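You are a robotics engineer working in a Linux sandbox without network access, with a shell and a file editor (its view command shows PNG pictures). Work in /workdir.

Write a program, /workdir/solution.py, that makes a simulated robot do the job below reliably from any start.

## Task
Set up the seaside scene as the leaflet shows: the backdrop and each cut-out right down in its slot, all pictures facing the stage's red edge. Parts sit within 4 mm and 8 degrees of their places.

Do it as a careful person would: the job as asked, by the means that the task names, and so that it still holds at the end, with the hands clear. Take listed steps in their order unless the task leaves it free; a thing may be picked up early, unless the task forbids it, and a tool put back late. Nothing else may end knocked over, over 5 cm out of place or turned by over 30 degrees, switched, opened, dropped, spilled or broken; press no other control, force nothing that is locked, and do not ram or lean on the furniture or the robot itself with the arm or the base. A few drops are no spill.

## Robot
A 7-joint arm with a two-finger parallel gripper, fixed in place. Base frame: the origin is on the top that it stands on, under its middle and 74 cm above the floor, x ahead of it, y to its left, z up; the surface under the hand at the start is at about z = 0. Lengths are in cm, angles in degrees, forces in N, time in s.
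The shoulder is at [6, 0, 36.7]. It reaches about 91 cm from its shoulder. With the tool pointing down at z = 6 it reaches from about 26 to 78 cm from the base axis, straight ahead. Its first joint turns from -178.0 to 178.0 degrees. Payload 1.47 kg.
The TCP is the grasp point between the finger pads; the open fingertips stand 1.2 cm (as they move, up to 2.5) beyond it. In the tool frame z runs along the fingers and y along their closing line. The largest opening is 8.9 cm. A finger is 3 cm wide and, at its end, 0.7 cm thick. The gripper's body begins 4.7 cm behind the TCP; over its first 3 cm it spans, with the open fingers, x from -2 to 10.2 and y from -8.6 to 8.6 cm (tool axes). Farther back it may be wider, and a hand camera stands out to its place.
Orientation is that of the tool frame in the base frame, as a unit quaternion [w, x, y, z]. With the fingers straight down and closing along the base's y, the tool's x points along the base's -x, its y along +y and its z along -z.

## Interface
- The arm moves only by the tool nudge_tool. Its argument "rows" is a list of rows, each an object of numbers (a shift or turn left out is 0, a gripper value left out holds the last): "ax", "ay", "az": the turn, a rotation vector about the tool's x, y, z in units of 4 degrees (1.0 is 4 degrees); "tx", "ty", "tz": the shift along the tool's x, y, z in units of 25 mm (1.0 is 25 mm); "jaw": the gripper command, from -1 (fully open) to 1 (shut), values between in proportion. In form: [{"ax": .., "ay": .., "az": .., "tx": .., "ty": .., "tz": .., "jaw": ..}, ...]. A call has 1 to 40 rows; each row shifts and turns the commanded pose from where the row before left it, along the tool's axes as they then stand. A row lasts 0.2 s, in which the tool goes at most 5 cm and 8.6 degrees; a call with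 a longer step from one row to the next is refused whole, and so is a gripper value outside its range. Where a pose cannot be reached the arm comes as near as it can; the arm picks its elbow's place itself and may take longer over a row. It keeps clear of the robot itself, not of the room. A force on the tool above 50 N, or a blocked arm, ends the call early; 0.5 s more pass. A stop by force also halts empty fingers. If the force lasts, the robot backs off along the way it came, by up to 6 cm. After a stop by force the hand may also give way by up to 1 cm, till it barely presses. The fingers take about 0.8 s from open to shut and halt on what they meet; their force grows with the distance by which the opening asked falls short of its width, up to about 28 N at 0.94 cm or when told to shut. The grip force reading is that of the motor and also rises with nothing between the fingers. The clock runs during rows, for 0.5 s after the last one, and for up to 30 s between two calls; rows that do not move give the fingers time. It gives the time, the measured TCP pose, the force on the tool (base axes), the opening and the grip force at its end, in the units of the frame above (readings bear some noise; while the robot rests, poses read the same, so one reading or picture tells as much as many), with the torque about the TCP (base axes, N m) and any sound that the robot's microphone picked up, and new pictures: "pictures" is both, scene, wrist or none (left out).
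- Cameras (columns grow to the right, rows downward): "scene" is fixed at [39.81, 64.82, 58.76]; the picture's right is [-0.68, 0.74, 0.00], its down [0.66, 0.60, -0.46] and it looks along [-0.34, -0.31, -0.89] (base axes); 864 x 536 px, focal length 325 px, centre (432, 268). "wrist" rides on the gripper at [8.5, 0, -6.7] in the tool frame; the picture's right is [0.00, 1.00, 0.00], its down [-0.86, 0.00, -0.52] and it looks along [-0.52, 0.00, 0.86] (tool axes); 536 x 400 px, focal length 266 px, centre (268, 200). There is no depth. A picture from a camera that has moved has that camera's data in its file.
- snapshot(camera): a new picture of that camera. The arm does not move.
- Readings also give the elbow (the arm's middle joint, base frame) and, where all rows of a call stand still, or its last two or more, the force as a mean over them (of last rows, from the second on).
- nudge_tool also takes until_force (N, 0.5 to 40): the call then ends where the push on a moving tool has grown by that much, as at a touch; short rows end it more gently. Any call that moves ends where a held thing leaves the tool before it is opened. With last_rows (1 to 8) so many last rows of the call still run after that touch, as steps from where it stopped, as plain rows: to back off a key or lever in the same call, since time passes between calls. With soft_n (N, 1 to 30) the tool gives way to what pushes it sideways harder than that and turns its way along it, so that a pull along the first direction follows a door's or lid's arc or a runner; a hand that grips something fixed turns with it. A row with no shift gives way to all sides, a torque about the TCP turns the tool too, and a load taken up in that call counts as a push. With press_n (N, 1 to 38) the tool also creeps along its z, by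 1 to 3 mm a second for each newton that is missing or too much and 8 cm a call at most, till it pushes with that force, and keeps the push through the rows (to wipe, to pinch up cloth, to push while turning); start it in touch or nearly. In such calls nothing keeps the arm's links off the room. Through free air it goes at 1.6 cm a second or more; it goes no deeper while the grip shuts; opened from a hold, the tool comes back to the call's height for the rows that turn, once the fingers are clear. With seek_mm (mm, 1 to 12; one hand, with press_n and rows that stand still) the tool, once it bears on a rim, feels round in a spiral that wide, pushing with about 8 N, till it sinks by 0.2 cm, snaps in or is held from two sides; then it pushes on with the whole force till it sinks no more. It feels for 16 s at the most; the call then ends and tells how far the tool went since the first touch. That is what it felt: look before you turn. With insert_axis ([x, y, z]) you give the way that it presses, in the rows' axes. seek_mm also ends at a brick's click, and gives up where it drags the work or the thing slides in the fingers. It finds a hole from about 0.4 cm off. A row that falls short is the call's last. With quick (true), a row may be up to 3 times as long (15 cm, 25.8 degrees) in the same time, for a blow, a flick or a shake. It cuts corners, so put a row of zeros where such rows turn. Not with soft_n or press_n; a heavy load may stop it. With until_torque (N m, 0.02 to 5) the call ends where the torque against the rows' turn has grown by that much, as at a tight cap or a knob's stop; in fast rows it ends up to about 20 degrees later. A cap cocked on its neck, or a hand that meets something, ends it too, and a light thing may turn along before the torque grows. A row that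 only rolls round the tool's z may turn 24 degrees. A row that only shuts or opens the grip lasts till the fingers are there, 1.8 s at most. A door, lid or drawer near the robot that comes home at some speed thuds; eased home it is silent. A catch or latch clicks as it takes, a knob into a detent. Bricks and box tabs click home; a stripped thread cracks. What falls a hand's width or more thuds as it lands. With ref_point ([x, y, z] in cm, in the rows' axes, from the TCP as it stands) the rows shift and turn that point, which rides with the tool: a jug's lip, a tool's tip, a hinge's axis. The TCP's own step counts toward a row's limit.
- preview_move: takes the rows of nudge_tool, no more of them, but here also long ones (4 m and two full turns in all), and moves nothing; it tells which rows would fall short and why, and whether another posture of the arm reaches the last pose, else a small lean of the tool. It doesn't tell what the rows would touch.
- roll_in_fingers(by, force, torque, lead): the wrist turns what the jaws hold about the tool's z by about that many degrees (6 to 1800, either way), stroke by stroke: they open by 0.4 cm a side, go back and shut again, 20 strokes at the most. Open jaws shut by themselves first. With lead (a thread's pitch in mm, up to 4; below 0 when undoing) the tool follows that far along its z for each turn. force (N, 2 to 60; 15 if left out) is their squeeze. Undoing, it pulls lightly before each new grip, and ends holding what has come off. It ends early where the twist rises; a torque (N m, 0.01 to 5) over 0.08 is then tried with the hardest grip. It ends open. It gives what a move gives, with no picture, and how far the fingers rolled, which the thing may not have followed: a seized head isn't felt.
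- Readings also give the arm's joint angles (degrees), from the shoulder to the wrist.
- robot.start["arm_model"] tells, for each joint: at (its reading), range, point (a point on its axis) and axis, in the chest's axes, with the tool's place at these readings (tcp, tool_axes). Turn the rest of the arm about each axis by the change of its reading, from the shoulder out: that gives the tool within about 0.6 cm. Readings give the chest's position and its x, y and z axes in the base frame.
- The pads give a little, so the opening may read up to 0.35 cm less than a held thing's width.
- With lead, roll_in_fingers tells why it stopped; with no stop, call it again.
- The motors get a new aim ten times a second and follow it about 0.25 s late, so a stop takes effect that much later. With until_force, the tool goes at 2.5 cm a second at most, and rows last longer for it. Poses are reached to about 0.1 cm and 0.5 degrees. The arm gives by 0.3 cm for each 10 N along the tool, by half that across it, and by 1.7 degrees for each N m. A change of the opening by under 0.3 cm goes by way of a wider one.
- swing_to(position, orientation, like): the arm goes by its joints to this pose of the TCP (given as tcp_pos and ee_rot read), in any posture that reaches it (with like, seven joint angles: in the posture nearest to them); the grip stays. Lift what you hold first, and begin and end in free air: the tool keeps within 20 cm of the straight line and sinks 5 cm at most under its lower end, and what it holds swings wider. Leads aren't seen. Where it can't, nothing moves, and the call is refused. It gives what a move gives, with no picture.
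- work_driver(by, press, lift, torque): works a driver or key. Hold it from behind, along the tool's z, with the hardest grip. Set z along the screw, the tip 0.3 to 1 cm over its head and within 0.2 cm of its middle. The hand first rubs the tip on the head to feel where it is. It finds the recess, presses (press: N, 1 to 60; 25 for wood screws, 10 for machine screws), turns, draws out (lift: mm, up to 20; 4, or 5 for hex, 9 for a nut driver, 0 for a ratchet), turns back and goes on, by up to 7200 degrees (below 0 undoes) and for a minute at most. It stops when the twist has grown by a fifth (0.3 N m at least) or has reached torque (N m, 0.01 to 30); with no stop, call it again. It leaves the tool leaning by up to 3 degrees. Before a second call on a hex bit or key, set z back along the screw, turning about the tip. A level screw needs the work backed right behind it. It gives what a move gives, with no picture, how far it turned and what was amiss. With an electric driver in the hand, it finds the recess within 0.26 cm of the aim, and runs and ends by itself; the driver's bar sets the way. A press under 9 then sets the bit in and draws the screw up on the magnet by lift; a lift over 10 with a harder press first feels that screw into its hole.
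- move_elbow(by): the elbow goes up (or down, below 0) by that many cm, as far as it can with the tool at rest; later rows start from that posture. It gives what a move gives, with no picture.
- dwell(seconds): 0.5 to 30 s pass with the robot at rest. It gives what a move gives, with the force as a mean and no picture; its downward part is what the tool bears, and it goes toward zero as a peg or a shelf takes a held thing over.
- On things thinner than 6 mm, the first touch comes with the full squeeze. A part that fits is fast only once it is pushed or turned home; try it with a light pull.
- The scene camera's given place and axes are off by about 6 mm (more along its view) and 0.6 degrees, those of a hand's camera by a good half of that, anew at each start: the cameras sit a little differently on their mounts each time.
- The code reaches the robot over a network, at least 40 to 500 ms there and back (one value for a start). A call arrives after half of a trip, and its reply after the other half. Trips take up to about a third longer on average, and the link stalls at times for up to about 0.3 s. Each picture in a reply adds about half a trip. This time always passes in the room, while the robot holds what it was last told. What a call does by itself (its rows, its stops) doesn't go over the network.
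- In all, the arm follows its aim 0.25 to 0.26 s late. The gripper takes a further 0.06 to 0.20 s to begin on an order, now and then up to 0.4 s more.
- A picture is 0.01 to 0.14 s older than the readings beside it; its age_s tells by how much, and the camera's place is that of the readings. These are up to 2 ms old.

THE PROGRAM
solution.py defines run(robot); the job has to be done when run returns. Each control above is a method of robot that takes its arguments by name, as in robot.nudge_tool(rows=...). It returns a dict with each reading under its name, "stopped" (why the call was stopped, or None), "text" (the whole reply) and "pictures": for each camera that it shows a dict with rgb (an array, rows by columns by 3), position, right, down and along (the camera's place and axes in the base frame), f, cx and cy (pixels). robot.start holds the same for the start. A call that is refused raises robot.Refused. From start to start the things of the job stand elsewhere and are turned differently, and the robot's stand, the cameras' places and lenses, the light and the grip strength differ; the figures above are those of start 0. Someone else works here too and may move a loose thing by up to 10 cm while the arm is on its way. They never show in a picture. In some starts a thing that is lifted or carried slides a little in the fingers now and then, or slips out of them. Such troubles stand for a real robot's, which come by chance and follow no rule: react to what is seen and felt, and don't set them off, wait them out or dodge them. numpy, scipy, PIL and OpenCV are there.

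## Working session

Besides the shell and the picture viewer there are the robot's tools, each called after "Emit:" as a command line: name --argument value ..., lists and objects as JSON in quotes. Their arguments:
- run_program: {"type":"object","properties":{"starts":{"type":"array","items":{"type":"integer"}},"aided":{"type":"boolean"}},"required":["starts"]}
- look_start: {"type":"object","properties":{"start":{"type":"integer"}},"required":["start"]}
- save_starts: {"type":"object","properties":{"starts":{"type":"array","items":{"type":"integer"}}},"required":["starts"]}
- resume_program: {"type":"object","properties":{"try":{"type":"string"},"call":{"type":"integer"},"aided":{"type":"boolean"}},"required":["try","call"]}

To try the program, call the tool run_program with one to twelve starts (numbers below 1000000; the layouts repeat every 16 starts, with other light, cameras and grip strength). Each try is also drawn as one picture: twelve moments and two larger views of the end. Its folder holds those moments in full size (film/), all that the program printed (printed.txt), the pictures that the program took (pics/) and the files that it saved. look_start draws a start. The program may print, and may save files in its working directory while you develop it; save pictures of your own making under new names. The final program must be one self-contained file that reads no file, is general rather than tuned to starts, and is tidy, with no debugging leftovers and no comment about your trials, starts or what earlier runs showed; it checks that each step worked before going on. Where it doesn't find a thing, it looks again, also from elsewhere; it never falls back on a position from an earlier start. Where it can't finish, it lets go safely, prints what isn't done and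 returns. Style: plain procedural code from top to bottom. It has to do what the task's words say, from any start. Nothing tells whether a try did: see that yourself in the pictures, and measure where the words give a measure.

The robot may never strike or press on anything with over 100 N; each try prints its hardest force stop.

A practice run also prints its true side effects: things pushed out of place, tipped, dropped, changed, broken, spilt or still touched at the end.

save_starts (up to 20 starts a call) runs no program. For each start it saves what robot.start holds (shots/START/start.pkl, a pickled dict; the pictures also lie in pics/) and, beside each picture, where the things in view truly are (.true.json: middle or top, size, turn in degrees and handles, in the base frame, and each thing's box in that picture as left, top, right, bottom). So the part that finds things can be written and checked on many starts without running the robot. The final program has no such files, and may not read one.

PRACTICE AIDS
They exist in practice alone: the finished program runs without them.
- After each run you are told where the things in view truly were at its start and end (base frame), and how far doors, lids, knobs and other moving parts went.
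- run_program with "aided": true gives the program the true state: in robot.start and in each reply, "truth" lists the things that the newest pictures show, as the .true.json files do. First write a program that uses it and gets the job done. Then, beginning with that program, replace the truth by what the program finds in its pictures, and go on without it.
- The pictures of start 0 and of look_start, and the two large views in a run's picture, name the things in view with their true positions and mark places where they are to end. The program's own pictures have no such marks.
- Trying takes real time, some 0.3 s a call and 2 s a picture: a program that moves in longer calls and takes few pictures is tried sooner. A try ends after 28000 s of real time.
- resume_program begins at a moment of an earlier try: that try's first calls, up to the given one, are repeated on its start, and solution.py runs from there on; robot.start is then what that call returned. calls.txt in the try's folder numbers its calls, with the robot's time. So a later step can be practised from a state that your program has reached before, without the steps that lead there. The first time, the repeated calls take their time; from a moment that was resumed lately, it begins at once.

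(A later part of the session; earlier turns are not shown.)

```bash
cd /workdir; cat dev/d_see.py
```

```text
# ---------------------------------------------------------------- looking

def newest_view(job):
    picture = job.reply["pictures"]["wrist"]
    camera = np.eye(4)
    camera[:3] = np.transpose([picture[key] for key in ("right", "down", "along", "position")])
    lens = np.array([[picture["f"], 0, picture["cx"] - 0.5], [0, picture["f"], picture["cy"] - 0.5], [0, 0, 1]])
    rgb = np.float32(picture["rgb"])
    return SimpleNamespace(rgb=rgb, camera=camera, lens=lens, depth=np.full_like(rgb[..., 0], 200), blurred={}, changed=None)


def line_of_sight(bearing, elevation):
    return (pose(turn=(0, 0, bearing)) @ pose(turn=(0, elevation, 0)))[:3, 0]


def viewpoint(job, target, bearing, elevation, distance, yaw):
    """The tool's pose at which the target shows along this bearing, from this far above the level, clear of the fingers."""
    sight = line_of_sight(bearing, elevation)
    camera = pointing_down(yaw) @ job.camera
    ray = camera[:3, :3] @ [0, -np.sin(0.25), np.cos(0.25)]
    axis = np.cross(ray, sight)
    camera = pose(turn=axis / (norm(axis) + 1e-9) * np.degrees(np.arccos(min(1, ray @ sight)))) @ camera
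    camera[:3, 3] = target - distance * sight
    return camera @ inv(job.camera)


def look(job, target, bearing, elevation, distance, yaws=None):
    """A picture of the target from that viewpoint; None if the arm can't take it."""
    hand, fixed = solids(np.eye(4), hand_boxes(OPEN)), obstacles(job)
    goals = [viewpoint(job, target, bearing, elevation, distance, yaw) for yaw in yaws or bearing + np.arange(-180, 180, 30)]
    goals.sort(key=lambda goal: norm(turn_of(inv(job.aim) @ goal)) + 1.5 * tilt(goal))
    for goal in goals[:4]:
        ways = route(job, job.aim, goal, hand, fixed) if clearance(goal, hand, fixed) > 2 else None
        if ways is not None and in_reach(job, ways + [goal]):
            if follow(job, ways[:-1]) and move(job, goal, rest=1, pictures="wrist"):
                return newest_view(job)
    return None


def screens(job, name):
    """What may hide the named part."""
    return joined([obstacles(job, name), solids(np.eye(4), STAND)])


def add_depth(job, name, view):
    """Notes for each pixel the depth at which it meets the fingers or a known thing other than the named part."""
    height, width = view.depth.shape
    camera, fingers = view.camera @ job.mount, solids(view.camera @ inv(job.camera), hand_boxes(OPEN)[:5])
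    pixels = grid(np.arange(1.5, height // 4 * 4, 4), np.arange(1.5, width // 4 * 4, 4), [1])[:, [1, 0, 2]]
    depth = sight_lengths(camera[:3, 3], pixels @ (camera[:3, :3] @ inv(view.lens)).T, joined([screens(job, name), fingers]))
    view.depth = cv2.resize(np.float32(depth).reshape(height // 4, -1), (width, height))


def look_round(job, name, target, directions, count, distance):
    """Pictures of the target from the first few of these bearings and elevations that the arm can take, open views first."""
    def is_blocked(direction):
        sight = line_of_sight(*direction)
        return sight_lengths(target - (0, 0, 1.5) - distance * sight, [sight], screens(job, name))[0] < distance - 3

    views = []
    for direction in sorted(directions, key=is_blocked):
        view = look(job, target, *direction, distance) or look(job, target, *direction, distance + 8)
        if view:
            add_depth(job, name, view)
            views.append(view)
        if len(views) == count:
            break
    return views


def colours_at(picture, pixels):
    """The picture's colours at homogeneous pixel positions, given as [row, axis, column]."""
    depth = np.maximum(pixels[:, 2], 1)
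    return cv2.remap(picture, np.float32(pixels[:, 0] / depth), np.float32(pixels[:, 1] / depth), cv2.INTER_LINEAR)


def pixels_of(job, view, frame, points):
    """Where rows of points, given in that frame, lie in the picture."""
    return np.swapaxes(apply(view.lens @ (inv(view.camera @ job.mount) @ frame)[:3], points), 1, 2)


def hue_of(colours):
    """The median of these colours, scaled to a green of 1."""
    colours = np.float32(colours).reshape(-1, 3) + 1
    return np.median(colours / colours[:, 1:2], axis=0)


def contrast(difference, hue, light):
    """The squared size of colour differences, in units of a change of hue and a change of brightness."""
    red, green, blue = np.moveaxis(difference, -1, 0)
    return ((red - green) ** 2 + (blue - green) ** 2) / np.float32(2 * hue ** 2) + ((red + green + blue) / (3 * light)) ** 2


def average(values, weights):
    return np.einsum("ij...,ij->i...", values, weights / (weights.sum(1, keepdims=True) + np.float32(0.01)))


def compare(job, model, view, level, in_camera, eye):
    """For poses of the model before one camera: how well the picture shows its print or bare back and its outline,
    what share of it is in open sight, and what share lies where the picture is marked as changed."""
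    samples, face, to_pixels = model.levels[level], np.sign(eye[:, :1]) * THICK / 2, np.float32(view.lens @ in_camera[:, :3])
    if samples.blur not in view.blurred:
        view.blurred[samples.blur] = np.dstack([cv2.GaussianBlur(view.rgb, (0, 0), 5 * samples.blur) / job.tint, view.depth])

    def sampled(points, plane, slack):
        pixels = to_pixels[..., 1:3] @ points.T + to_pixels[..., 3:] + to_pixels[..., :1] * plane[:, None]
        values = colours_at(view.blurred[samples.blur], pixels)
        return values[..., :3], np.clip(4 * (values[..., 3] - pixels[:, 2] + slack), 0, 1), pixels

    found, shown, pixels = sampled(samples.points, face, 0)
    wanted = np.where(face[:, None] < 0, samples.colours, np.float32(PAINTS["wood"]))
    found = found * (average(wanted, shown).mean(1) / (average(found, shown).mean(1) + 1))[:, None, None]
    paint = average(1 / (1 + contrast(found - wanted, np.where(face < 0, 22, 10), 55)), shown)
    found, wanted = (colours - average(colours, shown)[:, None] for colours in (found, wanted))
    apart, *spreads = (average(contrast(colours, 22, 55), shown) for colours in (found - wanted, found, wanted))
    pattern = np.where(face[:, 0] < 0, np.maximum(1 - apart / (sum(spreads) + 1e-3), 0), 0.7 / (1 + 3 * apart / model.grain ** 2))
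    wall_shows = eye[:, 1:] @ samples.normals.T > (samples.rim * samples.normals).sum(1)
    plane, step = np.where(wall_shows, -face, face), np.float32(0.8 * samples.blur) * samples.normals
    (inner, _, _), (outer, rim_shown, _) = (sampled(rim, plane, 1) for rim in (samples.rim - step, samples.rim + step))
    fallen = np.clip(20 - 20 * in_camera[:, :3, 2] @ view.camera[2, :3], 0, 1)
    rim_shown[:, samples.rim[:, 1] < 0.05] *= fallen[:, None]
    edge = average(1 - 1 / (1 + contrast(np.log((inner + 8) / (outer + 8)), 0.06, 0.25)), rim_shown)
    doubt = 0.15 * (1 + level)
    changed = 1 if view.changed is None else colours_at(view.changed, pixels).mean(1)
    return np.sqrt(paint) * edge * (doubt + (1 - doubt) * pattern), shown.mean(1), changed


def likeness(job, model, poses, views, level):
    """How well the pictures show the model at each pose, from 0 to 1. A picture counts less where it shows little of it."""
    if len(poses) > 2000:
        return np.concatenate([likeness(job, model, poses[i:i + 2000], views, level) for i in range(0, len(poses), 2000)])
    total, weights, fresh = np.zeros(len(poses)), np.full(len(poses), 0.3), np.ones(len(poses))
    for view in views:
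        in_camera = inv(view.camera @ job.mount) @ poses
        eye = np.float32(-np.einsum("nij,ni->nj", in_camera[:, :3, :3], in_camera[:, :3, 3]))
        right, down, depth = (in_camera[:, :3] @ np.append(model.middle, 1)).T
        facing = np.clip(3 * abs(eye[:, 0]) / norm(eye - model.middle, axis=1) - 0.4, 0, 1)
        seen = (abs(right) < depth) & (abs(down) < 0.75 * depth) & ((facing > 0) | (view.changed is not None))
        if seen.any():
            score, shown, changed = compare(job, model, view, level, in_camera[seen], eye[seen])
            weight = facing[seen] * np.clip(2 * shown - 0.8, 0, 1)
            total[seen] += weight * score
            weights[seen] += weight
            fresh[seen] *= 0.15 + 0.85 * changed
    return fresh * total / weights


def best_pose(job, model, poses, views, freedom, schedule, pivot=(0, 0, 0)):
    """Keeps the likeliest poses and improves them by ever smaller random steps; gives the best and its likeness."""
    poses, pivot = np.reshape(poses, (-1, 4, 4)), pose(pivot)
    for level, keep, tries, step in schedule:
        poses = poses[np.argsort(-likeness(job, model, poses, views, level))[:keep]]
        for size in (step, 0.8 * step, 0.65 * step, 0.5 * step):
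            steps = job.random.normal(size=(len(poses), tries, 6)) * size * np.array(freedom)
            steps[:, 0] = 0
            trials = poses[:, None] @ pivot @ pose(steps[..., :3], steps[..., 3:] / model.grain) @ inv(pivot)
            scores = likeness(job, model, trials.reshape(-1, 4, 4), views, level).reshape(-1, tries)
            poses = trials[np.arange(len(poses)), scores.argmax(1)]
    return poses[scores.max(1).argmax()], scores.max()


# ---------------------------------------------------------------- finding the stage

def stage_edges():
    """Points on the slots' mouths and on the stage's rim, and for each the direction from light to dark."""
    edges = [(10, y, 0, 1, 0, 0) for y in range(-14, 15, 2)]
    for side in (-1, 1):
        edges += [(x, 15 * side, 0, 0, side, 0) for x in range(-8, 10, 2)]
        for x, y, half in SLOTS:
            edges += [(x + 0.55 * side, y + d, 0, -side, 0, 0) for d in np.linspace(0.6 - half, half - 0.6, int(half) + 2)]
            edges += [(x + d, y + half * side, 0, 0, -side, 0) for d in (-0.15, 0.15)]
    return np.hsplit(np.array(edges, float), 2)


def fit_stage(job, views, guess, calibrate=False):
    """Fits the stage's place to its edges in the pictures, and with calibrate the camera's seat on the hand too.

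    Tells whether the edges agree; if they don't, nothing is changed.
    """
    points, normals = stage_edges()
    trial = SimpleNamespace(stage=guess, mount=job.mount)
    for reach in (0.9, 0.6, 0.3, 0.3):
        offsets = np.arange(-reach - 0.1, reach + 0.11, 0.025)
        sightings = []
        for view in views:
            colours = colours_at(view.rgb, pixels_of(trial, view, trial.stage, points[:, None] + offsets[:, None] * normals[:, None])) / job.tint
            light = colours[..., :2].mean(-1)
            drop = light[:, :-8] - light[:, 8:]
            peak, size = drop.argmax(1), drop.max(1)
            bright = colours[np.arange(len(peak)), peak] + 1
            cream = contrast(np.log(bright / PAINTS["cream"]), 0.15, 99) < 1
            good = cream & (size > 0.2 * bright[:, 1]) & (light.min(1) > 5) & (peak > 0) & (peak < drop.shape[1] - 1)
            weights = np.maximum(drop - 0.7 * size[:, None], 1e-9) * (abs(np.arange(drop.shape[1]) - peak[:, None]) < 8)
            found = points + normals * (weights @ offsets[4:-4] / weights.sum(1))[:, None]
            sightings.append((view, good, apply(inv(view.camera @ trial.mount) @ trial.stage, found[good])))

        def changed(x):
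            extra = x[4:] * calibrate
            return trial.stage @ pose((x[0], x[1], extra[0]), (0, 0, x[2])), trial.mount @ pose(extra[1:4], extra[4:])

        def misses(x):
            stage, mount = changed(x)
            result = [0.01 * x]
            for view, good, rays in sightings:
                camera = inv(stage) @ view.camera @ mount
                rays = rays @ camera[:3, :3].T
                hits = camera[:3, 3] - rays * camera[2, 3] / rays[:, 2:]
                result.append(((hits - points[good]) * normals[good]).sum(1) - x[3])
            return np.concatenate(result)

        solution = least_squares(misses, np.zeros(11), loss="cauchy", f_scale=reach / 8)
        trial.stage, trial.mount = changed(solution.x)
    agree = abs(solution.fun[11:]) < 0.08
    across = np.concatenate([normals[good, 0] == 0 for _, good, _ in sightings])
    if min((agree & across).sum(), (agree & ~across).sum()) < (50 if calibrate else 8) or agree.mean() < 0.6:
        return False
    for name in job.seated:
        job.where[name] = trial.stage @ inv(job.stage) @ job.where[name]
    job.stage, job.mount = trial.stage, trial.mount
    return True


def spot_stage(job, view, around):
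    """Searches one picture for the stage, turned any way; gives its rough pose, or None."""
    places = grid(np.arange(-40, 41, 1.5), np.arange(-40, 41, 1.5), [0], np.arange(0, 360, 8))
    poses = pose(places[:, :3] + around, places[:, 3:] * [0, 0, 1]) @ STAGE_PRINT
    found, score = best_pose(job, STAGE, poses, [view], (0, 1, 1, 12, 0, 0), [(2, 300, 12, 0.8), (1, 30, 30, 0.4), (0, 3, 60, 0.2)], STAGE.middle)
    return found @ inv(STAGE_PRINT) if score > 0.2 else None


def find_stage(job):
    """Looks down at the table, ever farther round the robot, till the stage shows."""
    first = heading(job.tool[:2, 3])
    for swing in (0, -30, 30, -60, 60, -90, 90, -120, -150):
        target = apply(pose(turn=(0, 0, first + swing)), (45, 0, -TABLE))
        view = look(job, target, first + swing, 85, 42)
        if view:
            job.tint = hue_of(view.rgb)
            found = spot_stage(job, view, target)
            if found is not None and calibrate_camera(job, found):
                return True
    return False


def calibrate_camera(job, guess):
    """Views the stage from several sides, to learn its place, the camera's true seat and the colour of the light."""
    front, views = heading(guess[:3, 0]), []
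    job.stage = job.site = guess
    for bearing, elevation, yaw in [(0, 85, 0), (25, 70, 25), (-135, 72, -40), (-100, 68, -150), (-25, 60, -90)]:
        view = look(job, job.stage[:3, 3], front + bearing, elevation, 27, [front + yaw, front + yaw / 2 - 40])
        found = view and (job.stage if views else spot_stage(job, view, guess[:3, 3]))
        if found is not None:
            job.stage = job.site = found
            views.append(view)
    if len(views) < 3:
        return False
    bare = grid((-4.5, 0.5, 5.5), range(-12, 13, 2), [0])[None]
    job.tint = hue_of([colours_at(view.rgb, pixels_of(job, view, job.stage, bare)) for view in views]) / hue_of(PAINTS["cream"])
    fitted = fit_stage(job, views, job.stage, calibrate=True)
    job.site = job.stage
    return fitted


def follow_stage(job, view):
    """Follows the stage, which is loose, in one picture; tells whether it shows there."""
    if fit_stage(job, [view], job.stage):
        return True
    found = spot_stage(job, view, job.stage[:3, 3])
    return found is not None and fit_stage(job, [view], found)


def check_stage(job, views):
    """Follows the stage in these pictures, or else in new ones."""
    if views and fit_stage(job, views, job.stage):
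        return True
    for bearing, elevation in [(0, 75), (-60, 65), (60, 65)]:
        view = look(job, job.stage[:3, 3], heading(job.stage[:3, 0]) + bearing, elevation, 34)
        if view and follow_stage(job, view):
            return True
    return False


# ---------------------------------------------------------------- finding the parts

SURE = 0.18
FREE = (1, 1, 1, 12, 12, 12)
FINE = [(1, 5, 40, 0.25), (0, 1, 120, 0.08), (0, 1, 120, 0.03)]


def find_racks(job):
    """Finds the parts where they stand on either side of the stage, looking again from elsewhere for any that is in doubt."""
    front, scores = heading(job.stage[:3, 0]), dict.fromkeys(MODELS, SURE)
    standing = job.stage @ pose(grid(np.arange(-20, 24, 0.6), np.arange(-40, 40, 0.6), [RACK]))
    for spot, turn, elevation in [(24, 0, 45), (-24, -35, 45), (-26, -20, 60), (24, 35, 40), (0, 0, 45), (-24, -55, 35), (32, 10, 55)]:
        directions = [(front + turn, elevation), (front + turn + np.sign(spot) * 20, elevation)]
        for view, name in product(look_round(job, None, apply(job.stage, (2, spot, 3)), directions, 1, 30), MODELS):
            found, score = best_pose(job, MODELS[name], standing, [view], (1, 1, 0, 0, 0, 0), [(2, 60, 10, 0.4)] + FINE[:2])
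            if score > scores[name]:
                scores[name], job.where[name], job.racks[name] = score, found, found
        if min(scores.values()) > 1.15 * SURE:
            return


def face_views(job, name, where):
    """Two pictures of the part's printed side if it stands, or of the side that is up if it lies."""
    facing = where[:3, 0] * (-1 if where[2, 0] > 0.3 else 1)
    bearing, steep = heading(facing), abs(facing[2]) > 0.7
    turns = [(0, 40), (30, 58), (-30, 58), (-40, 35), (40, 35), (-55, 45), (55, 45), (0, 65), (-65, 30), (65, 30)]
    directions = [(heading(job.stage[:3, 0]) + turn, 65) for turn in (0, -100, 100, 180, -50, 50)] if steep else \
        [(bearing + turn, elevation) for turn, elevation in turns]
    return look_round(job, name, apply(where, MODELS[name].middle), directions, 2, 16 + 8 * MODELS[name].grain)


def settled(job, model, where):
    """The pose near the given one in which the part stands in a slot or lies flat, or None; and its freedom there."""
    if abs(where[2, 0]) < 0.9:
        return slot_at(job, where), (1, 1, 0, 0, 0, 0)
    side, middle = np.sign(where[2, 0]), apply(where, model.middle)
    heights = job.stage[2, 3] + THICK / 2 + np.array([0, BOARD, TABLE])
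    middle[2] = heights[abs(heights - middle[2]).argmin()]
    flat = pose(middle, (0, 0, heading(-side * where[:3, 2]))) @ pose(turn=(0, -90 * side, 0)) @ pose(-model.middle)
    return flat, (0, 1, 1, 12, 0, 0)


def measure(job, name, where, views):
    """The part's pose near the given one: right in a slot or lying flat, if the pictures allow that."""
    model, schedule = MODELS[name], [(1, 40, 30, 0.8)] + FINE
    rest, freedom = settled(job, model, where)
    plain, plain_score = (where, 0) if rest is None else best_pose(job, model, [rest] * 40, views, freedom, schedule, model.middle)
    free, score = best_pose(job, model, [plain, where] * 20, views, FREE, schedule + FINE[1:], model.middle)
    return (plain, plain_score) if plain_score > 0.88 * score else (free, score)


def survey(job):
    """A picture of the whole work from above, always from the same place, which leaves the arm in an easy posture."""
    front, target = heading(job.site[:3, 0]), apply(job.site, (1, 0, 0))
    goal = viewpoint(job, target, front, 88, 44, front)
    if swing(job, goal) and move(job, goal, pictures="wrist"):
        view = newest_view(job)
    else:
        view = look(job, target, front, 88, 44, [front])
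    check_stage(job, [view] if view else [])
    return view


def mark_changes(job, name, before, after):
    """Marks what differs between two surveys; where the part stood before, that tells little."""
    def flat_pixels(view, frame, points):
        across, down, depth = pixels_of(job, view, frame, [points])[0]
        return np.float32(np.column_stack([across, down]) / depth[:, None])

    shift = cv2.getPerspectiveTransform(*(flat_pixels(view, job.site, grid((-10, 10), (-30, 30), [0])) for view in (before, after)))
    old = cv2.warpPerspective(before.rgb, shift, before.rgb.shape[1::-1], borderMode=cv2.BORDER_REPLICATE)
    old, new = (np.log(cv2.GaussianBlur(rgb, (0, 0), 1.2) + 15) for rgb in (old, after.rgb))
    new -= np.median(new - old, axis=(0, 1))
    shifted = [np.roll(old, shift, (0, 1)) for shift in product((-1, 0, 1), repeat=2)]
    after.changed = np.float32(np.clip(np.min([contrast(new - other, 0.025, 0.2) for other in shifted], axis=0) - 0.4, 0, 1))
    if name in job.racks:
        corners = np.vstack([MODELS[name].rim + (x, 0, 0) for x in (-0.6, 0.6)])
        cv2.fillConvexPoly(after.changed, cv2.convexHull(np.int32(flat_pixels(after, job.racks[name], corners))), 0.4)


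def likely_spots(job, model, after, around):
    """Where to search: where the part left the fingers, where the survey shows changes of its size, then farther afield."""
    around = np.append(around[:2], job.stage[2, 3])
    spots = [(around, 2 + 0.7 * model.height)]
    if after is not None:
        places = grid(np.arange(-30, 31), np.arange(-50, 51), [-1]).reshape(61, 101, 3)
        changed = cv2.GaussianBlur(colours_at(after.changed, pixels_of(job, after, job.stage, places)), (0, 0), 1.5 * model.grain ** 2)
        places = apply(job.stage, places)
        changed = changed / (10 + norm(places - around, axis=2))
        for _ in range(3):
            spots.append((places[np.unravel_index(changed.argmax(), changed.shape)], 4 * model.grain))
            changed[norm(places - spots[-1][0], axis=2) < 5 * model.grain] = 0
        if norm(spots[1][0] - around) < spots[0][1] + 3:
            spots[:2] = spots[1::-1]
    steps = [(0, 14), (0, -14), (-14, 0), (12, 0), (-4, 30), (-4, -30), (-18, 18), (-18, -18)]
    return spots + [(around + job.stage[:3, :3] @ (*step, 0), 10) for step in steps]


def any_poses(job, model, around, radius, count=200000):
    """Random poses in which a fallen part may have come to rest near that point: on its tab, on edge, flat or aslant."""
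    random = job.random
    kind = random.choice(4, (count, 1), p=(0.05, 0.25, 0.35, 0.35))
    slant = np.choose(kind, (0, random.normal(0, 3, (count, 1)), random.choice([-90, 90], (count, 1)), random.uniform(-90, 90, (count, 1))))
    spin, yaw = random.uniform(-180, 180, (2, count, 1))
    spin = np.where((kind == 0) | (kind == 3) & (random.random((count, 1)) < 0.4), 0, spin)
    yaw = heading(job.stage[:3, 0]) + np.where(random.random((count, 1)) < 0.7, yaw / 12, yaw)
    poses = pose(turn=yaw * [0, 0, 1]) @ pose(turn=slant * [0, 1, 0]) @ pose(turn=spin * [1, 0, 0])
    lowest = (poses[:, 2, 1:3] @ cv2.convexHull(np.float32(model.rim[:, 1:]))[:, 0].T).min(1) - abs(poses[:, 2, 0]) * THICK / 2
    poses[:, :2, 3] = around[:2] + random.uniform(-radius, radius, (count, 2)) - poses[:, :2, :3] @ model.middle
    poses[:, 2, 3] = job.stage[2, 3] + random.choice([0, 0, RACK, -TAB, BOARD, BOARD, TABLE], count) - lowest
    return np.concatenate([poses, slots(job, model.tab)])


def search(job, name, around, before):
    """Searches for a part that is not where it was, in any pose; tells whether it was found."""
    model, front = MODELS[name], heading(job.stage[:3, 0])
    job.where.pop(name, None)
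    after = before and survey(job)
    if after:
        add_depth(job, name, after)
        mark_changes(job, name, before, after)
    for target, radius in likely_spots(job, model, after, around):
        directions = [(front + turn, elevation) for turn, elevation in [(0, 52), (-90, 72), (90, 68), (-45, 55), (45, 55), (180, 80)]]
        views = look_round(job, name, target, directions, 3, 14 + 8 * model.grain + radius)
        if views:
            schedule = [(2, 2000, 10, 0.5), (1, 300, 20, 0.3), (1, 30, 60, 0.15), (0, 6, 150, 0.08), (0, 1, 200, 0.04)]
            found, score = best_pose(job, model, any_poses(job, model, target, radius), views + [after] * bool(after), FREE, schedule, model.middle)
            if score > 0.6 * SURE:
                job.where[name] = found
                if locate(job, name, views):
                    return True
                del job.where[name]
    return False


def locate(job, name, views=()):
    """Looks closely at the part where it was last seen; tells whether it is there."""
    views = face_views(job, name, job.where[name]) + list(views)
    found, score = measure(job, name, job.where[name], views)
    if score > SURE:
        job.where[name] = found
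    return score > SURE


def slots(job, least=0):
    """The poses, either way round, of a part that stands in a slot of the stage or of a rack; least is half its tab."""
    found = [job.stage @ pose((x, y, 0)) for x, y, half in SLOTS if half >= least]
    found += [rack for name, rack in job.racks.items() if MODELS[name].tab >= least]
    return np.array([slot @ pose(turn=(0, 0, turn)) for slot in found for turn in (0, 180)])


def slot_at(job, where):
    """The slot in which a part at that pose stands, more or less; None if there is none."""
    near = (slot for slot in slots(job) if norm((slot - where)[:3, 3]) < 1.3 and norm(turn_of(inv(slot) @ where)) < 15)
    return next(near, None)


def place_of(job, name):
    return job.stage @ pose((*LEAFLET[name], 0))


def is_seated(job, name):
    """Looks whether the part stands right down in its slot."""
    views = face_views(job, name, place_of(job, name))
    check_stage(job, views)
    place = place_of(job, name)
    found, score = best_pose(job, MODELS[name], place, views, FREE, FINE + FINE[1:], MODELS[name].middle)
    _, seated_score = best_pose(job, MODELS[name], place, views, (0, 0.3, 0, 0, 10, 0), FINE[1:])
    error = inv(place) @ found
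    seated = score > SURE and (seated_score > 0.93 * score or norm(error[1:3, 3]) < 0.25 and norm(turn_of(error)) < 5)
    job.where[name] = place if seated else found
    return seated
```

```bash
cd /workdir; cat dev/e_act.py
```

```text
# ---------------------------------------------------------------- planning a grip

@cache
def face_grips(name):
    """Grips with a pad on either face, from all round: the tool's pose in the part's frame, and what it holds."""
    model, grips = MODELS[name], []
    rolls = np.array([12, 24, 35, 45, 60, 75, 90, 105, 120, 150])
    for roll, yaw in product([0, *rolls, *-rolls, 180], (-90, 90)):
        facing = pose(turn=(roll, 0, 0)) @ pointing_down(yaw)
        across, _, ahead = apply(inv(facing), model.face).T
        rim = apply(inv(facing), model.rim)
        for spot, overlap in product(np.linspace(rim[:, 0].min(), rim[:, 0].max(), 11)[1:-1], np.arange(3.6, 1.3, -0.25)):
            aside = abs(rim[:, 0] - spot)
            tip = rim[aside < 1.5, 2].min() + overlap
            held = (abs(across - spot) < 1.5) & (ahead < tip)
            if held.mean() * model.area > 0.8 and rim[aside < 3, 2].min() > tip - 4.1:
                off_middle = abs(apply(facing, (spot, 0, tip - overlap / 2))[1]) / model.rim[:, 1].max()
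                cost = 25 * (3.6 - overlap) + 20 * off_middle + 60 * max(0, 0.4 - held.mean() * model.area / 5) + 1.4 * abs(roll)
                grips.append(SimpleNamespace(cost=cost, tool=facing @ pose((spot, 0, tip - 2.4)), overlap=overlap,
                                             far=rim[:, 2].max() - tip + 2.4, kind=(roll, yaw)))
    return grips


def pinches(job, name, where):
    """Ways to take the part by its faces, the best first. The pads may meet it askew and tip it about its far end."""
    leans = np.array([0, 10, 18, 25, 31, 37, -10, -18, -25, -31, -37] if slot_at(job, where) is None else [0, 4, -4])
    options = []
    for grip in face_grips(name):
        tool, middle = where @ grip.tool, (0, 0, 2.4 - grip.overlap / 2)
        if tilt(tool) < 68 + leans.max():
            takes = turned(tool, middle, leans[:, None] * [1, 0, 0])
            for lean, take, slant in zip(leans, takes, tilt(takes)):
                if slant < 68 and (abs(where[2, 0]) < 0.3 or slant <= tilt(tool) + 0.1):
                    options.append(SimpleNamespace(
                        cost=grip.cost + 0.7 * slant + 1.5 * abs(lean) + 35 * bool(lean) + 0.2 * abs(wrist_turn(take)),
                        take=take, grip=grip, lean=lean, width=THICK, kind=(*grip.kind, lean),
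                        gap=THICK + 1 + max(0, grip.overlap * np.sin(np.radians(abs(lean))) - 0.3)))
    return sorted(options, key=lambda way: way.cost)


def tipping(way, where):
    """The tool's poses while a part that was met askew tips, till it lies along the pads."""
    if not way.lean:
        return []
    tool, far, middle = where @ way.grip.tool, (0, 0, way.grip.far), (0, 0, 2.4 - way.grip.overlap / 2)
    return [turned(turned(tool, far, (way.lean * share, 0, 0)), middle, (way.lean * (1 - share), 0, 0)) for share in (0.33, 0.67, 1)]


def spans(name, where):
    """Ways to take a part that lies, with the fingertips or their corners on two opposite edges, the best first."""
    model, options = MODELS[name], []
    for angle, slant in product(range(0, 360, 10), (0, 20, -20, 35, -35)):
        facing = pose(turn=(0, 90 * np.sign(where[2, 0]), 0)) @ pointing_down(angle)
        along, across, _ = apply(inv(facing), model.rim).T
        half = 0.5 if slant else 1.2
        for spot in np.arange(along.min() + 0.6, along.max() - 0.6, 0.4):
            touched, swept = abs(along - spot) < half, abs(along - spot) < half + 0.5
            low, high = across[touched].min(), across[touched].max()
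            one, other = along[touched & (across < low + 0.12)], along[touched & (across > high - 0.12)]
            shared = min(one.max(), other.max()) - max(one.min(), other.min())
            if np.ptp(across[swept]) < high - low + 0.25 and high - low < 7.3 and shared > -0.1 * (high - low):
                corner = facing @ pose((spot - 0.4 * np.sign(slant), (low + high) / 2, THICK / 2 - 0.12), (0, slant, 0))
                grip = SimpleNamespace(tool=corner @ pose((1.5 * np.sign(slant), 0, -fingertip(high - low))))
                take = where @ grip.tool
                if tilt(take) < 68:
                    cost = abs(slant) - 15 * min(shared, 1.5) + 4 * abs(spot - along.mean()) + 0.1 * abs(wrist_turn(take))
                    options.append(SimpleNamespace(cost=cost, take=take, grip=grip, lean=0, width=high - low, gap=high - low + 1.2, kind=(angle, slant)))
    return sorted(options, key=lambda way: way.cost)


def plan(job, name, where, options, goals):
    """The first of these ways of taking the part by which it can be brought to one of the goals; None if there is none."""
    model = MODELS[name]
    fixed, itself = obstacles(job, name), solids(where, model.boxes)
    depths = [[0] if slot_at(job, goal) is None else [TAB] if model.tab > 2 else [TAB, 1.1, 0.85, 0.65] for goal in goals]
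    endings, failed = {}, []

    def ways_to_put(way, room):
        hand = solids(np.eye(4), hand_boxes(way.width + 1))
        for goal, choice in zip(goals, depths):
            puts = ((goal, depth, raised(goal, choice[0] - depth) @ way.grip.tool) for depth in choice)
            yield from islice((put for put in puts if tilt(put[2]) < 95 and clearance(put[2], hand, fixed) > room), 1)

    for way in options:
        hand, room = solids(np.eye(4), hand_boxes(way.gap)), 0.25 if way.width == THICK else -0.15
        if failed.count(way.kind) > 1 or len(failed) > 60 or endings.get(id(way.grip)) == [] or clearance(way.take, hand, fixed) < room:
            continue
        if id(way.grip) not in endings:
            endings[id(way.grip)] = list(islice(ways_to_put(way, room), 3))
        way.held, way.tipping = inv(way.grip.tool), tipping(way, where)
        way.approach = way.take @ pose((0, 0, -5.5 if way.width == THICK else -3))
        if not endings[id(way.grip)] or clearance([*path(way.approach, way.take, 2), *way.tipping], hand, fixed) < room \
                or clearance(way.take, (hand[0][4:], hand[1][4:]), itself) < 0.2:
            continue
        last = (way.tipping or [way.take])[-1]
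        way.lifted = raised(last, max(3, job.stage[2, 3] + 2.5 - apply(last @ way.held, model.rim)[:, 2].min()))
        way.coming = route(job, job.aim, way.approach, hand, joined([fixed, itself]))
        taking = [way.take, last, way.lifted]
        if way.coming is not None and in_reach(job, way.coming + taking):
            for way.goal, way.depth, put in endings[id(way.grip)]:
                load = joined([solids(np.eye(4), hand_boxes(way.width)), solids(way.held, model.boxes)])
                way.carrying = route(job, way.lifted, raised(put, way.depth + 2.5), load, fixed, 0.8)
                if way.carrying is not None and in_reach(job, way.coming + taking + way.carrying + [put, put @ pose((0, 0, -5))]):
                    return way
        failed.append(way.kind)
    return None


def spare_slots(job, name):
    """Free slots in which the part can stand for a while, either way round, the nearest first."""
    itself, others = solids(np.eye(4), MODELS[name].boxes[1:]), obstacles(job, name)
    free = [slot for slot in slots(job, MODELS[name].tab)
            if clearance(raised(slot, 0.5), itself, others) > 0.2 and norm((slot - job.where[name])[:2, 3]) > 1]
    return sorted(free, key=lambda slot: norm((slot - job.where[name])[:3, 3]))


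def stands(job, name):
    """Poses in which the part stands free on its tab or on an edge, in the roomiest places."""
    model, others = MODELS[name], obstacles(job, name)
    centre, rolls = model.face.mean(0), pose(turn=np.arange(-180, 180)[:, None] * [1, 0, 0])
    heights = -(rolls[:, 2, :3] @ (model.rim - centre).T).min(1)
    steady = np.flatnonzero(heights == np.min([np.roll(heights, shift) for shift in range(-9, 10)], axis=0))
    places = [*grid((-4.5, 0.5), (0, -7, 7), [0]), *grid((-0.5, -9), (-24, 24), [BOARD])]
    places.sort(key=lambda place: -clearance(job.stage @ pose(place), solids(np.eye(4), [(-1, -5, 6, 1, 5, 9)]), others))
    return [job.stage @ pose(place + (0, 0, heights[i]), (0, 0, turn)) @ rolls[i] @ pose(-centre)
            for i in sorted(steady, key=lambda i: abs(i - 180)) for place in places[:2] for turn in (0, 180)]


def ledges(job, name):
    """Poses in which the part lies on the stage, the same side up as now, with its top end over the rim."""
    model, where = MODELS[name], job.where[name]
    overhang, side = min(0.45 * model.height + 0.1, 3.2), np.sign(where[2, 0])
    rims = [(-10, y, 0) for y in (0, 4, -4, 8, -8, 11, -11)] + [(x, 15 * end, -90 * end) for end in (1, -1) for x in (-6, -2, 2)]
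    return [job.stage @ pose((x, y, THICK / 2), (0, 0, turn + 90 - 90 * side)) @ pose(turn=(0, -90 * side, 0)) @ pose((0, 0, overhang - model.height))
            for x, y, turn in rims]


def slides(job, name):
    """Poses to which a part that lies on the stage can be slid, so that it stands out over the rim; the nearest first."""
    model, where = MODELS[name], job.where[name]
    points, centre = (apply(inv(job.stage) @ where, values) for values in (model.rim, model.face.mean(0)))
    shifts = []
    for outward, rim in [((-1, 0, 0), 10), ((0, 1, 0), 15), ((0, -1, 0), 15)]:
        out = min(rim + 3.2 - (points @ outward).max(), rim - 0.8 - centre @ outward)
        shifts += [out * np.array(outward) + aside * np.cross(outward, (0, 0, 1)) for aside in (0, 4, -4, 8, -8)]
    shifts = [shift for shift in shifts if norm(shift) > 1 and (abs(centre + shift)[:2] < (9.5, 14.5)).all()]
    return [pose(job.stage[:3, :3] @ shift) @ where for shift in sorted(shifts, key=norm)]


def onward(job, name, where):
    """A way from that pose into the part's own slot or into a spare one."""
    options = pinches(job, name, where)
    return plan(job, name, where, options, [place_of(job, name)]) or plan(job, name, where, options, spare_slots(job, name))


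def vacant(job, name, poses):
    itself, others = solids(np.eye(4), MODELS[name].boxes), obstacles(job, name)
    return [rest for rest in poses if clearance(raised(rest, 1.5), itself, others) > 0.4]


# ---------------------------------------------------------------- taking and putting

def holds(job, way):
    return abs(job.gap - way.width) < (0.25 if way.width == THICK else 0.7)


def take(job, way):
    """Grips the part and draws it up; tells whether it is in the fingers."""
    if not follow(job, way.coming):
        return False
    set_gap(job, way.gap)
    move(job, way.approach)
    arrived = move(job, way.take @ pose((0, 0, -0.8)), 0.5, until_force=4)
    job.aim = job.tool
    if not (arrived and move(job, way.take, 0.4, until_force=4)):
        if norm((job.tool - way.take)[:3, 3]) > 0.5:
            return False
        move(job, job.tool @ pose((0, 0, fingertip(way.gap) - fingertip(way.width) - 0.05)))
    held = inv(job.tool) @ way.take @ way.held
    way.held[[0, 2], 3] = held[[0, 2], 3]
    way.held[:3, :3] = (pose(turn=turn_of(held @ inv(way.held)) * [0, 1, 0]) @ way.held)[:3, :3]
    set_gap(job, 0)
    for tool in way.tipping:
        move(job, tool, 0.5)
    return holds(job, way) and move(job, raised(job.aim, 2), 0.5, until_force=15) and follow(job, [way.lifted], 2) and holds(job, way)


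def lower(job, way, part, step=0.3):
    """Lowers the held part to that pose, or till it touches something; gives the pose that it has then."""
    move(job, part @ inv(way.held), step, until_force=5)
    return job.tool @ way.held


def feel_tab(job, model, way, slot):
    """Touches the bare top beside the slot with each corner of the tab, to learn how the part has slid in the fingers."""
    corner, heights = model.tab - 0.2, []
    swing = 12 if model.tab < 2 else 7
    dip = corner * np.sin(np.radians(swing))
    for side in (-1, 1):
        part = slot @ pose((-1.2 if slot[2, 3] > job.stage[2, 3] - 0.1 else -0.75, 0, 2.5 + 2 * dip), (-side * swing, 0, 0)) @ pose((0, 0, TAB))
        if not (move(job, part @ inv(way.held), 2) and holds(job, way)):
            return
        touched = lower(job, way, raised(part, -3.5 - dip))
        heights.append(apply(inv(slot) @ touched, (0, side * corner, -TAB))[2])
        move(job, raised(job.tool, 1.5), 1)
    angle = np.clip(np.degrees((heights[0] - heights[1]) / (2 * corner)), -12, 12)
    if holds(job, way):
        way.held = turned(way.held @ pose((0, 0, -np.mean(heights))), apply(inv(way.held), (0, 0, 1)), (angle, 0, 0))


def wiggle(job):
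    """Bears down lightly and circles, so that a tab that rests on the bevel of the mouth slides in."""
    angles = np.linspace(0, 4 * np.pi, 17)
    offsets = np.column_stack([0.13 * np.cos(angles), 0.2 * np.sin(angles), np.linspace(-0.1, -0.28, len(angles))])
    poses = [job.tool, *(pose(offsets) @ job.tool), raised(job.tool, -0.28)]
    note(job, job.robot.nudge_tool(rows=rows_along(poses)))
    job.aim = poses[-1]


def push_in(job, way, slot):
    """One try to bring the tab down into the slot; gives how deep it went."""
    def depth():
        return TAB - (inv(slot) @ job.tool @ way.held)[2, 3]

    move(job, raised(slot, TAB + 2.2) @ inv(way.held), 2)
    lower(job, way, raised(slot, TAB + 0.35), 0.5)
    if not job.reply["stopped"]:
        for _ in range(3):
            job.aim = job.tool
            if norm((inv(slot) @ job.tool @ way.held)[:2, 3]) > 0.06:
                move(job, raised(slot, TAB + 0.35) @ inv(way.held))
        job.aim = job.tool
        lower(job, way, raised(slot, TAB - way.depth), 0.4)
    if -0.15 < depth() < min(way.depth - 0.15, 1.0) and holds(job, way):
        wiggle(job)
        lower(job, way, raised(job.aim @ way.held, min(0, depth() - way.depth)))
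    return depth()


def sight_slot(job, way, spot):
    """Holds the part over that spot of the stage and looks where the stage is, from higher up if it has moved far."""
    for height in (2.5, 16, 16):
        slot = job.stage @ spot
        move(job, raised(slot, TAB + height) @ inv(way.held), 2, rest=1, pictures="wrist")
        if follow_stage(job, newest_view(job)) and norm((job.stage @ spot - slot)[:3, 3]) < 1:
            break
    return job.stage @ spot


def insert(job, name, way, upright):
    """Brings the tab into the slot, trying beside it if it bears on the rim; tells whether it went in."""
    model, on_stage = MODELS[name], way.goal[2, 3] > job.stage[2, 3] - 0.1
    spot, slot = inv(job.stage) @ way.goal, way.goal
    beside = [(0, 0), (0, 0), (0, 0.35), (0, -0.35), (0.3, 0), (-0.3, 0), (0, 0), (0, 0.7), (0, -0.7), (0.3, 0.4), (-0.3, -0.4),
              (0.3, -0.4), (-0.3, 0.4), (0, 0), (0.6, 0), (-0.6, 0), (0, 1.05), (0, -1.05)]
    if not upright:
        feel_tab(job, model, way, slot)
    for attempt, offset in enumerate(beside):
        if on_stage and holds(job, way):
            slot = sight_slot(job, way, spot)
        if not holds(job, way):
            return False
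        depth = push_in(job, way, slot @ pose((*offset, 0)))
        if not holds(job, way):
            return False
        if depth > min(way.depth - 0.15, 1.0):
            job.where[name] = slot
            return True
        move(job, raised(job.tool, max(depth, 0) + 2), 1)
        if attempt % 6 == 0 or abs(depth - 0.1) > 0.3:
            feel_tab(job, model, way, slot)
    return False


def let_go(job, width):
    """Eases the fingers so that the part settles between them, opens them and draws the hand back."""
    set_gap(job, width + 0.35)
    note(job, job.robot.dwell(seconds=0.5))
    set_gap(job, width + 1)
    move(job, job.aim @ pose((0, 0, -5)), 1.5, until_force=10)
    move(job, raised(job.aim, 3), 2)
    set_gap(job, OPEN)


def carry_out(job, name, way):
    """Takes the part and puts it where the plan says; gives the point where it left the fingers."""
    upright = job.where[name][2, 2] > 0.99
    taken = take(job, way)
    done = taken and follow(job, way.carrying, 2.5) and way.depth and insert(job, name, way, upright)
    if not done and holds(job, way):
        job.where[name] = lower(job, way, raised(job.aim @ way.held, -12))
    point = apply(job.tool @ way.held, MODELS[name].middle)
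    let_go(job, max(way.width, job.gap) if taken else way.gap - 1)
    return point


def shove(job, name, goal):
    """Slides a part that lies on the stage to the goal, with a fingertip behind either half; tells whether there was a way."""
    model, where, shift = MODELS[name], job.where[name], (goal - job.where[name])[:3, 3]
    itself, fixed = solids(np.eye(4), model.boxes), obstacles(job, name)
    if clearance(raised(path(where, goal, 1), 0.8), itself, fixed) < min(0, clearance(raised(where, 0.8), itself, fixed)) - 0.1:
        return False
    track = pose((*apply(where, model.face.mean(0))[:2], job.stage[2, 3] + 0.25), (0, 0, heading(shift)))
    along, across, _ = apply(inv(track) @ where, model.rim).T
    gap = min(np.ptp(across) / 4, 8)
    hand, rear = solids(np.eye(4), hand_boxes(gap)), along[abs(abs(across) - gap / 2 - 0.4) < 0.7].min()
    for slant, yaw in product((0, 15, 30, 45), (0, 180)):
        start = track @ pose((rear - 0.5, 0, 0), (0, slant, 0)) @ pose((-1.5, 0, fingertip(gap))) @ pointing_down(yaw)
        end = pose(shift + 0.5 * track[:3, 0]) @ start
        if clearance([raised(start, 3), *path(start, end, 1.5)], hand, fixed) > 0.1:
            coming = route(job, job.aim, raised(start, 3), hand, joined([fixed, solids(where, model.boxes)]))
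            if coming is not None and in_reach(job, coming + [start, end]) and follow(job, coming):
                set_gap(job, gap)
                if move(job, start, 0.5, until_force=4):
                    move(job, end, 0.5, until_force=8)
                    job.where[name] = pose((job.tool - end)[:3, 3]) @ goal
                move(job, pose(-0.3 * track[:3, 0] + (0, 0, 5)) @ job.aim, 2)
                set_gap(job, OPEN)
                return True
    return False


def bring(job, name):
    """Takes the part a step on: into a slot, onto a free edge, or, if it lies, to where it stands out over the stage's rim.

    Gives the point where it was left, or None if there is no way to move it.
    """
    def stopovers(poses):
        return list(islice((rest for rest in vacant(job, name, poses)[:12] if onward(job, name, rest)), 3))

    where = job.where[name]
    way = onward(job, name, where)
    for options, rests in [(spans(name, where) if abs(where[2, 0]) > 0.3 else [], ledges), (pinches(job, name, where), stands)]:
        if way is None and plan(job, name, where, options, vacant(job, name, rests(job, name))):
            way = plan(job, name, where, options, stopovers(rests(job, name)))
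    if way is not None:
        return carry_out(job, name, way)
    if abs(where[2, 0]) > 0.9:
        goals = vacant(job, name, slides(job, name))
        for goal in stopovers(goals) + goals:
            if shove(job, name, goal):
                return apply(goal, MODELS[name].middle)
    return None


def set_up(job, name):
    """Finds the part, brings it to its slot and checks it there, again and again if it slips; tells whether it is seated."""
    before, around = None, job.where.get(name, job.stage)[:3, 3]
    for _ in range(10):
        if not (name in job.where and locate(job, name) or search(job, name, around, before)):
            return False
        view = survey(job)
        before, around = before or view, bring(job, name)
        if around is None:
            return False
        if norm((job.where[name] - place_of(job, name))[:3, 3]) < 0.5 and is_seated(job, name):
            job.seated.add(name)
            return True
    return False


def run(robot):
    job = SimpleNamespace(robot=robot, random=np.random.default_rng(0), mount=np.eye(4), tint=np.ones(3, np.float32),
                          stage=pose((99, 0, 3.3)), site=pose((99, 0, 3.3)), where={}, racks={}, seated=set())
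    note(job, robot.start)
    job.aim = job.tool
    job.camera = inv(job.tool) @ newest_view(job).camera
    move(job, raised(job.tool, max(0, 36 - job.tool[2, 3])))
    set_gap(job, OPEN)
    if not find_stage(job):
        print("Not done: the stage was not found, so nothing was set up.")
        return
    find_racks(job)
    for name in [*LEAFLET, *LEAFLET]:
        if name not in job.seated:
            set_up(job, name)
    move(job, raised(job.aim, 6))
    missing = [name for name in LEAFLET if name not in job.seated]
    print("Not done: " + ", ".join(missing) if missing else "The scene is set up.")
```

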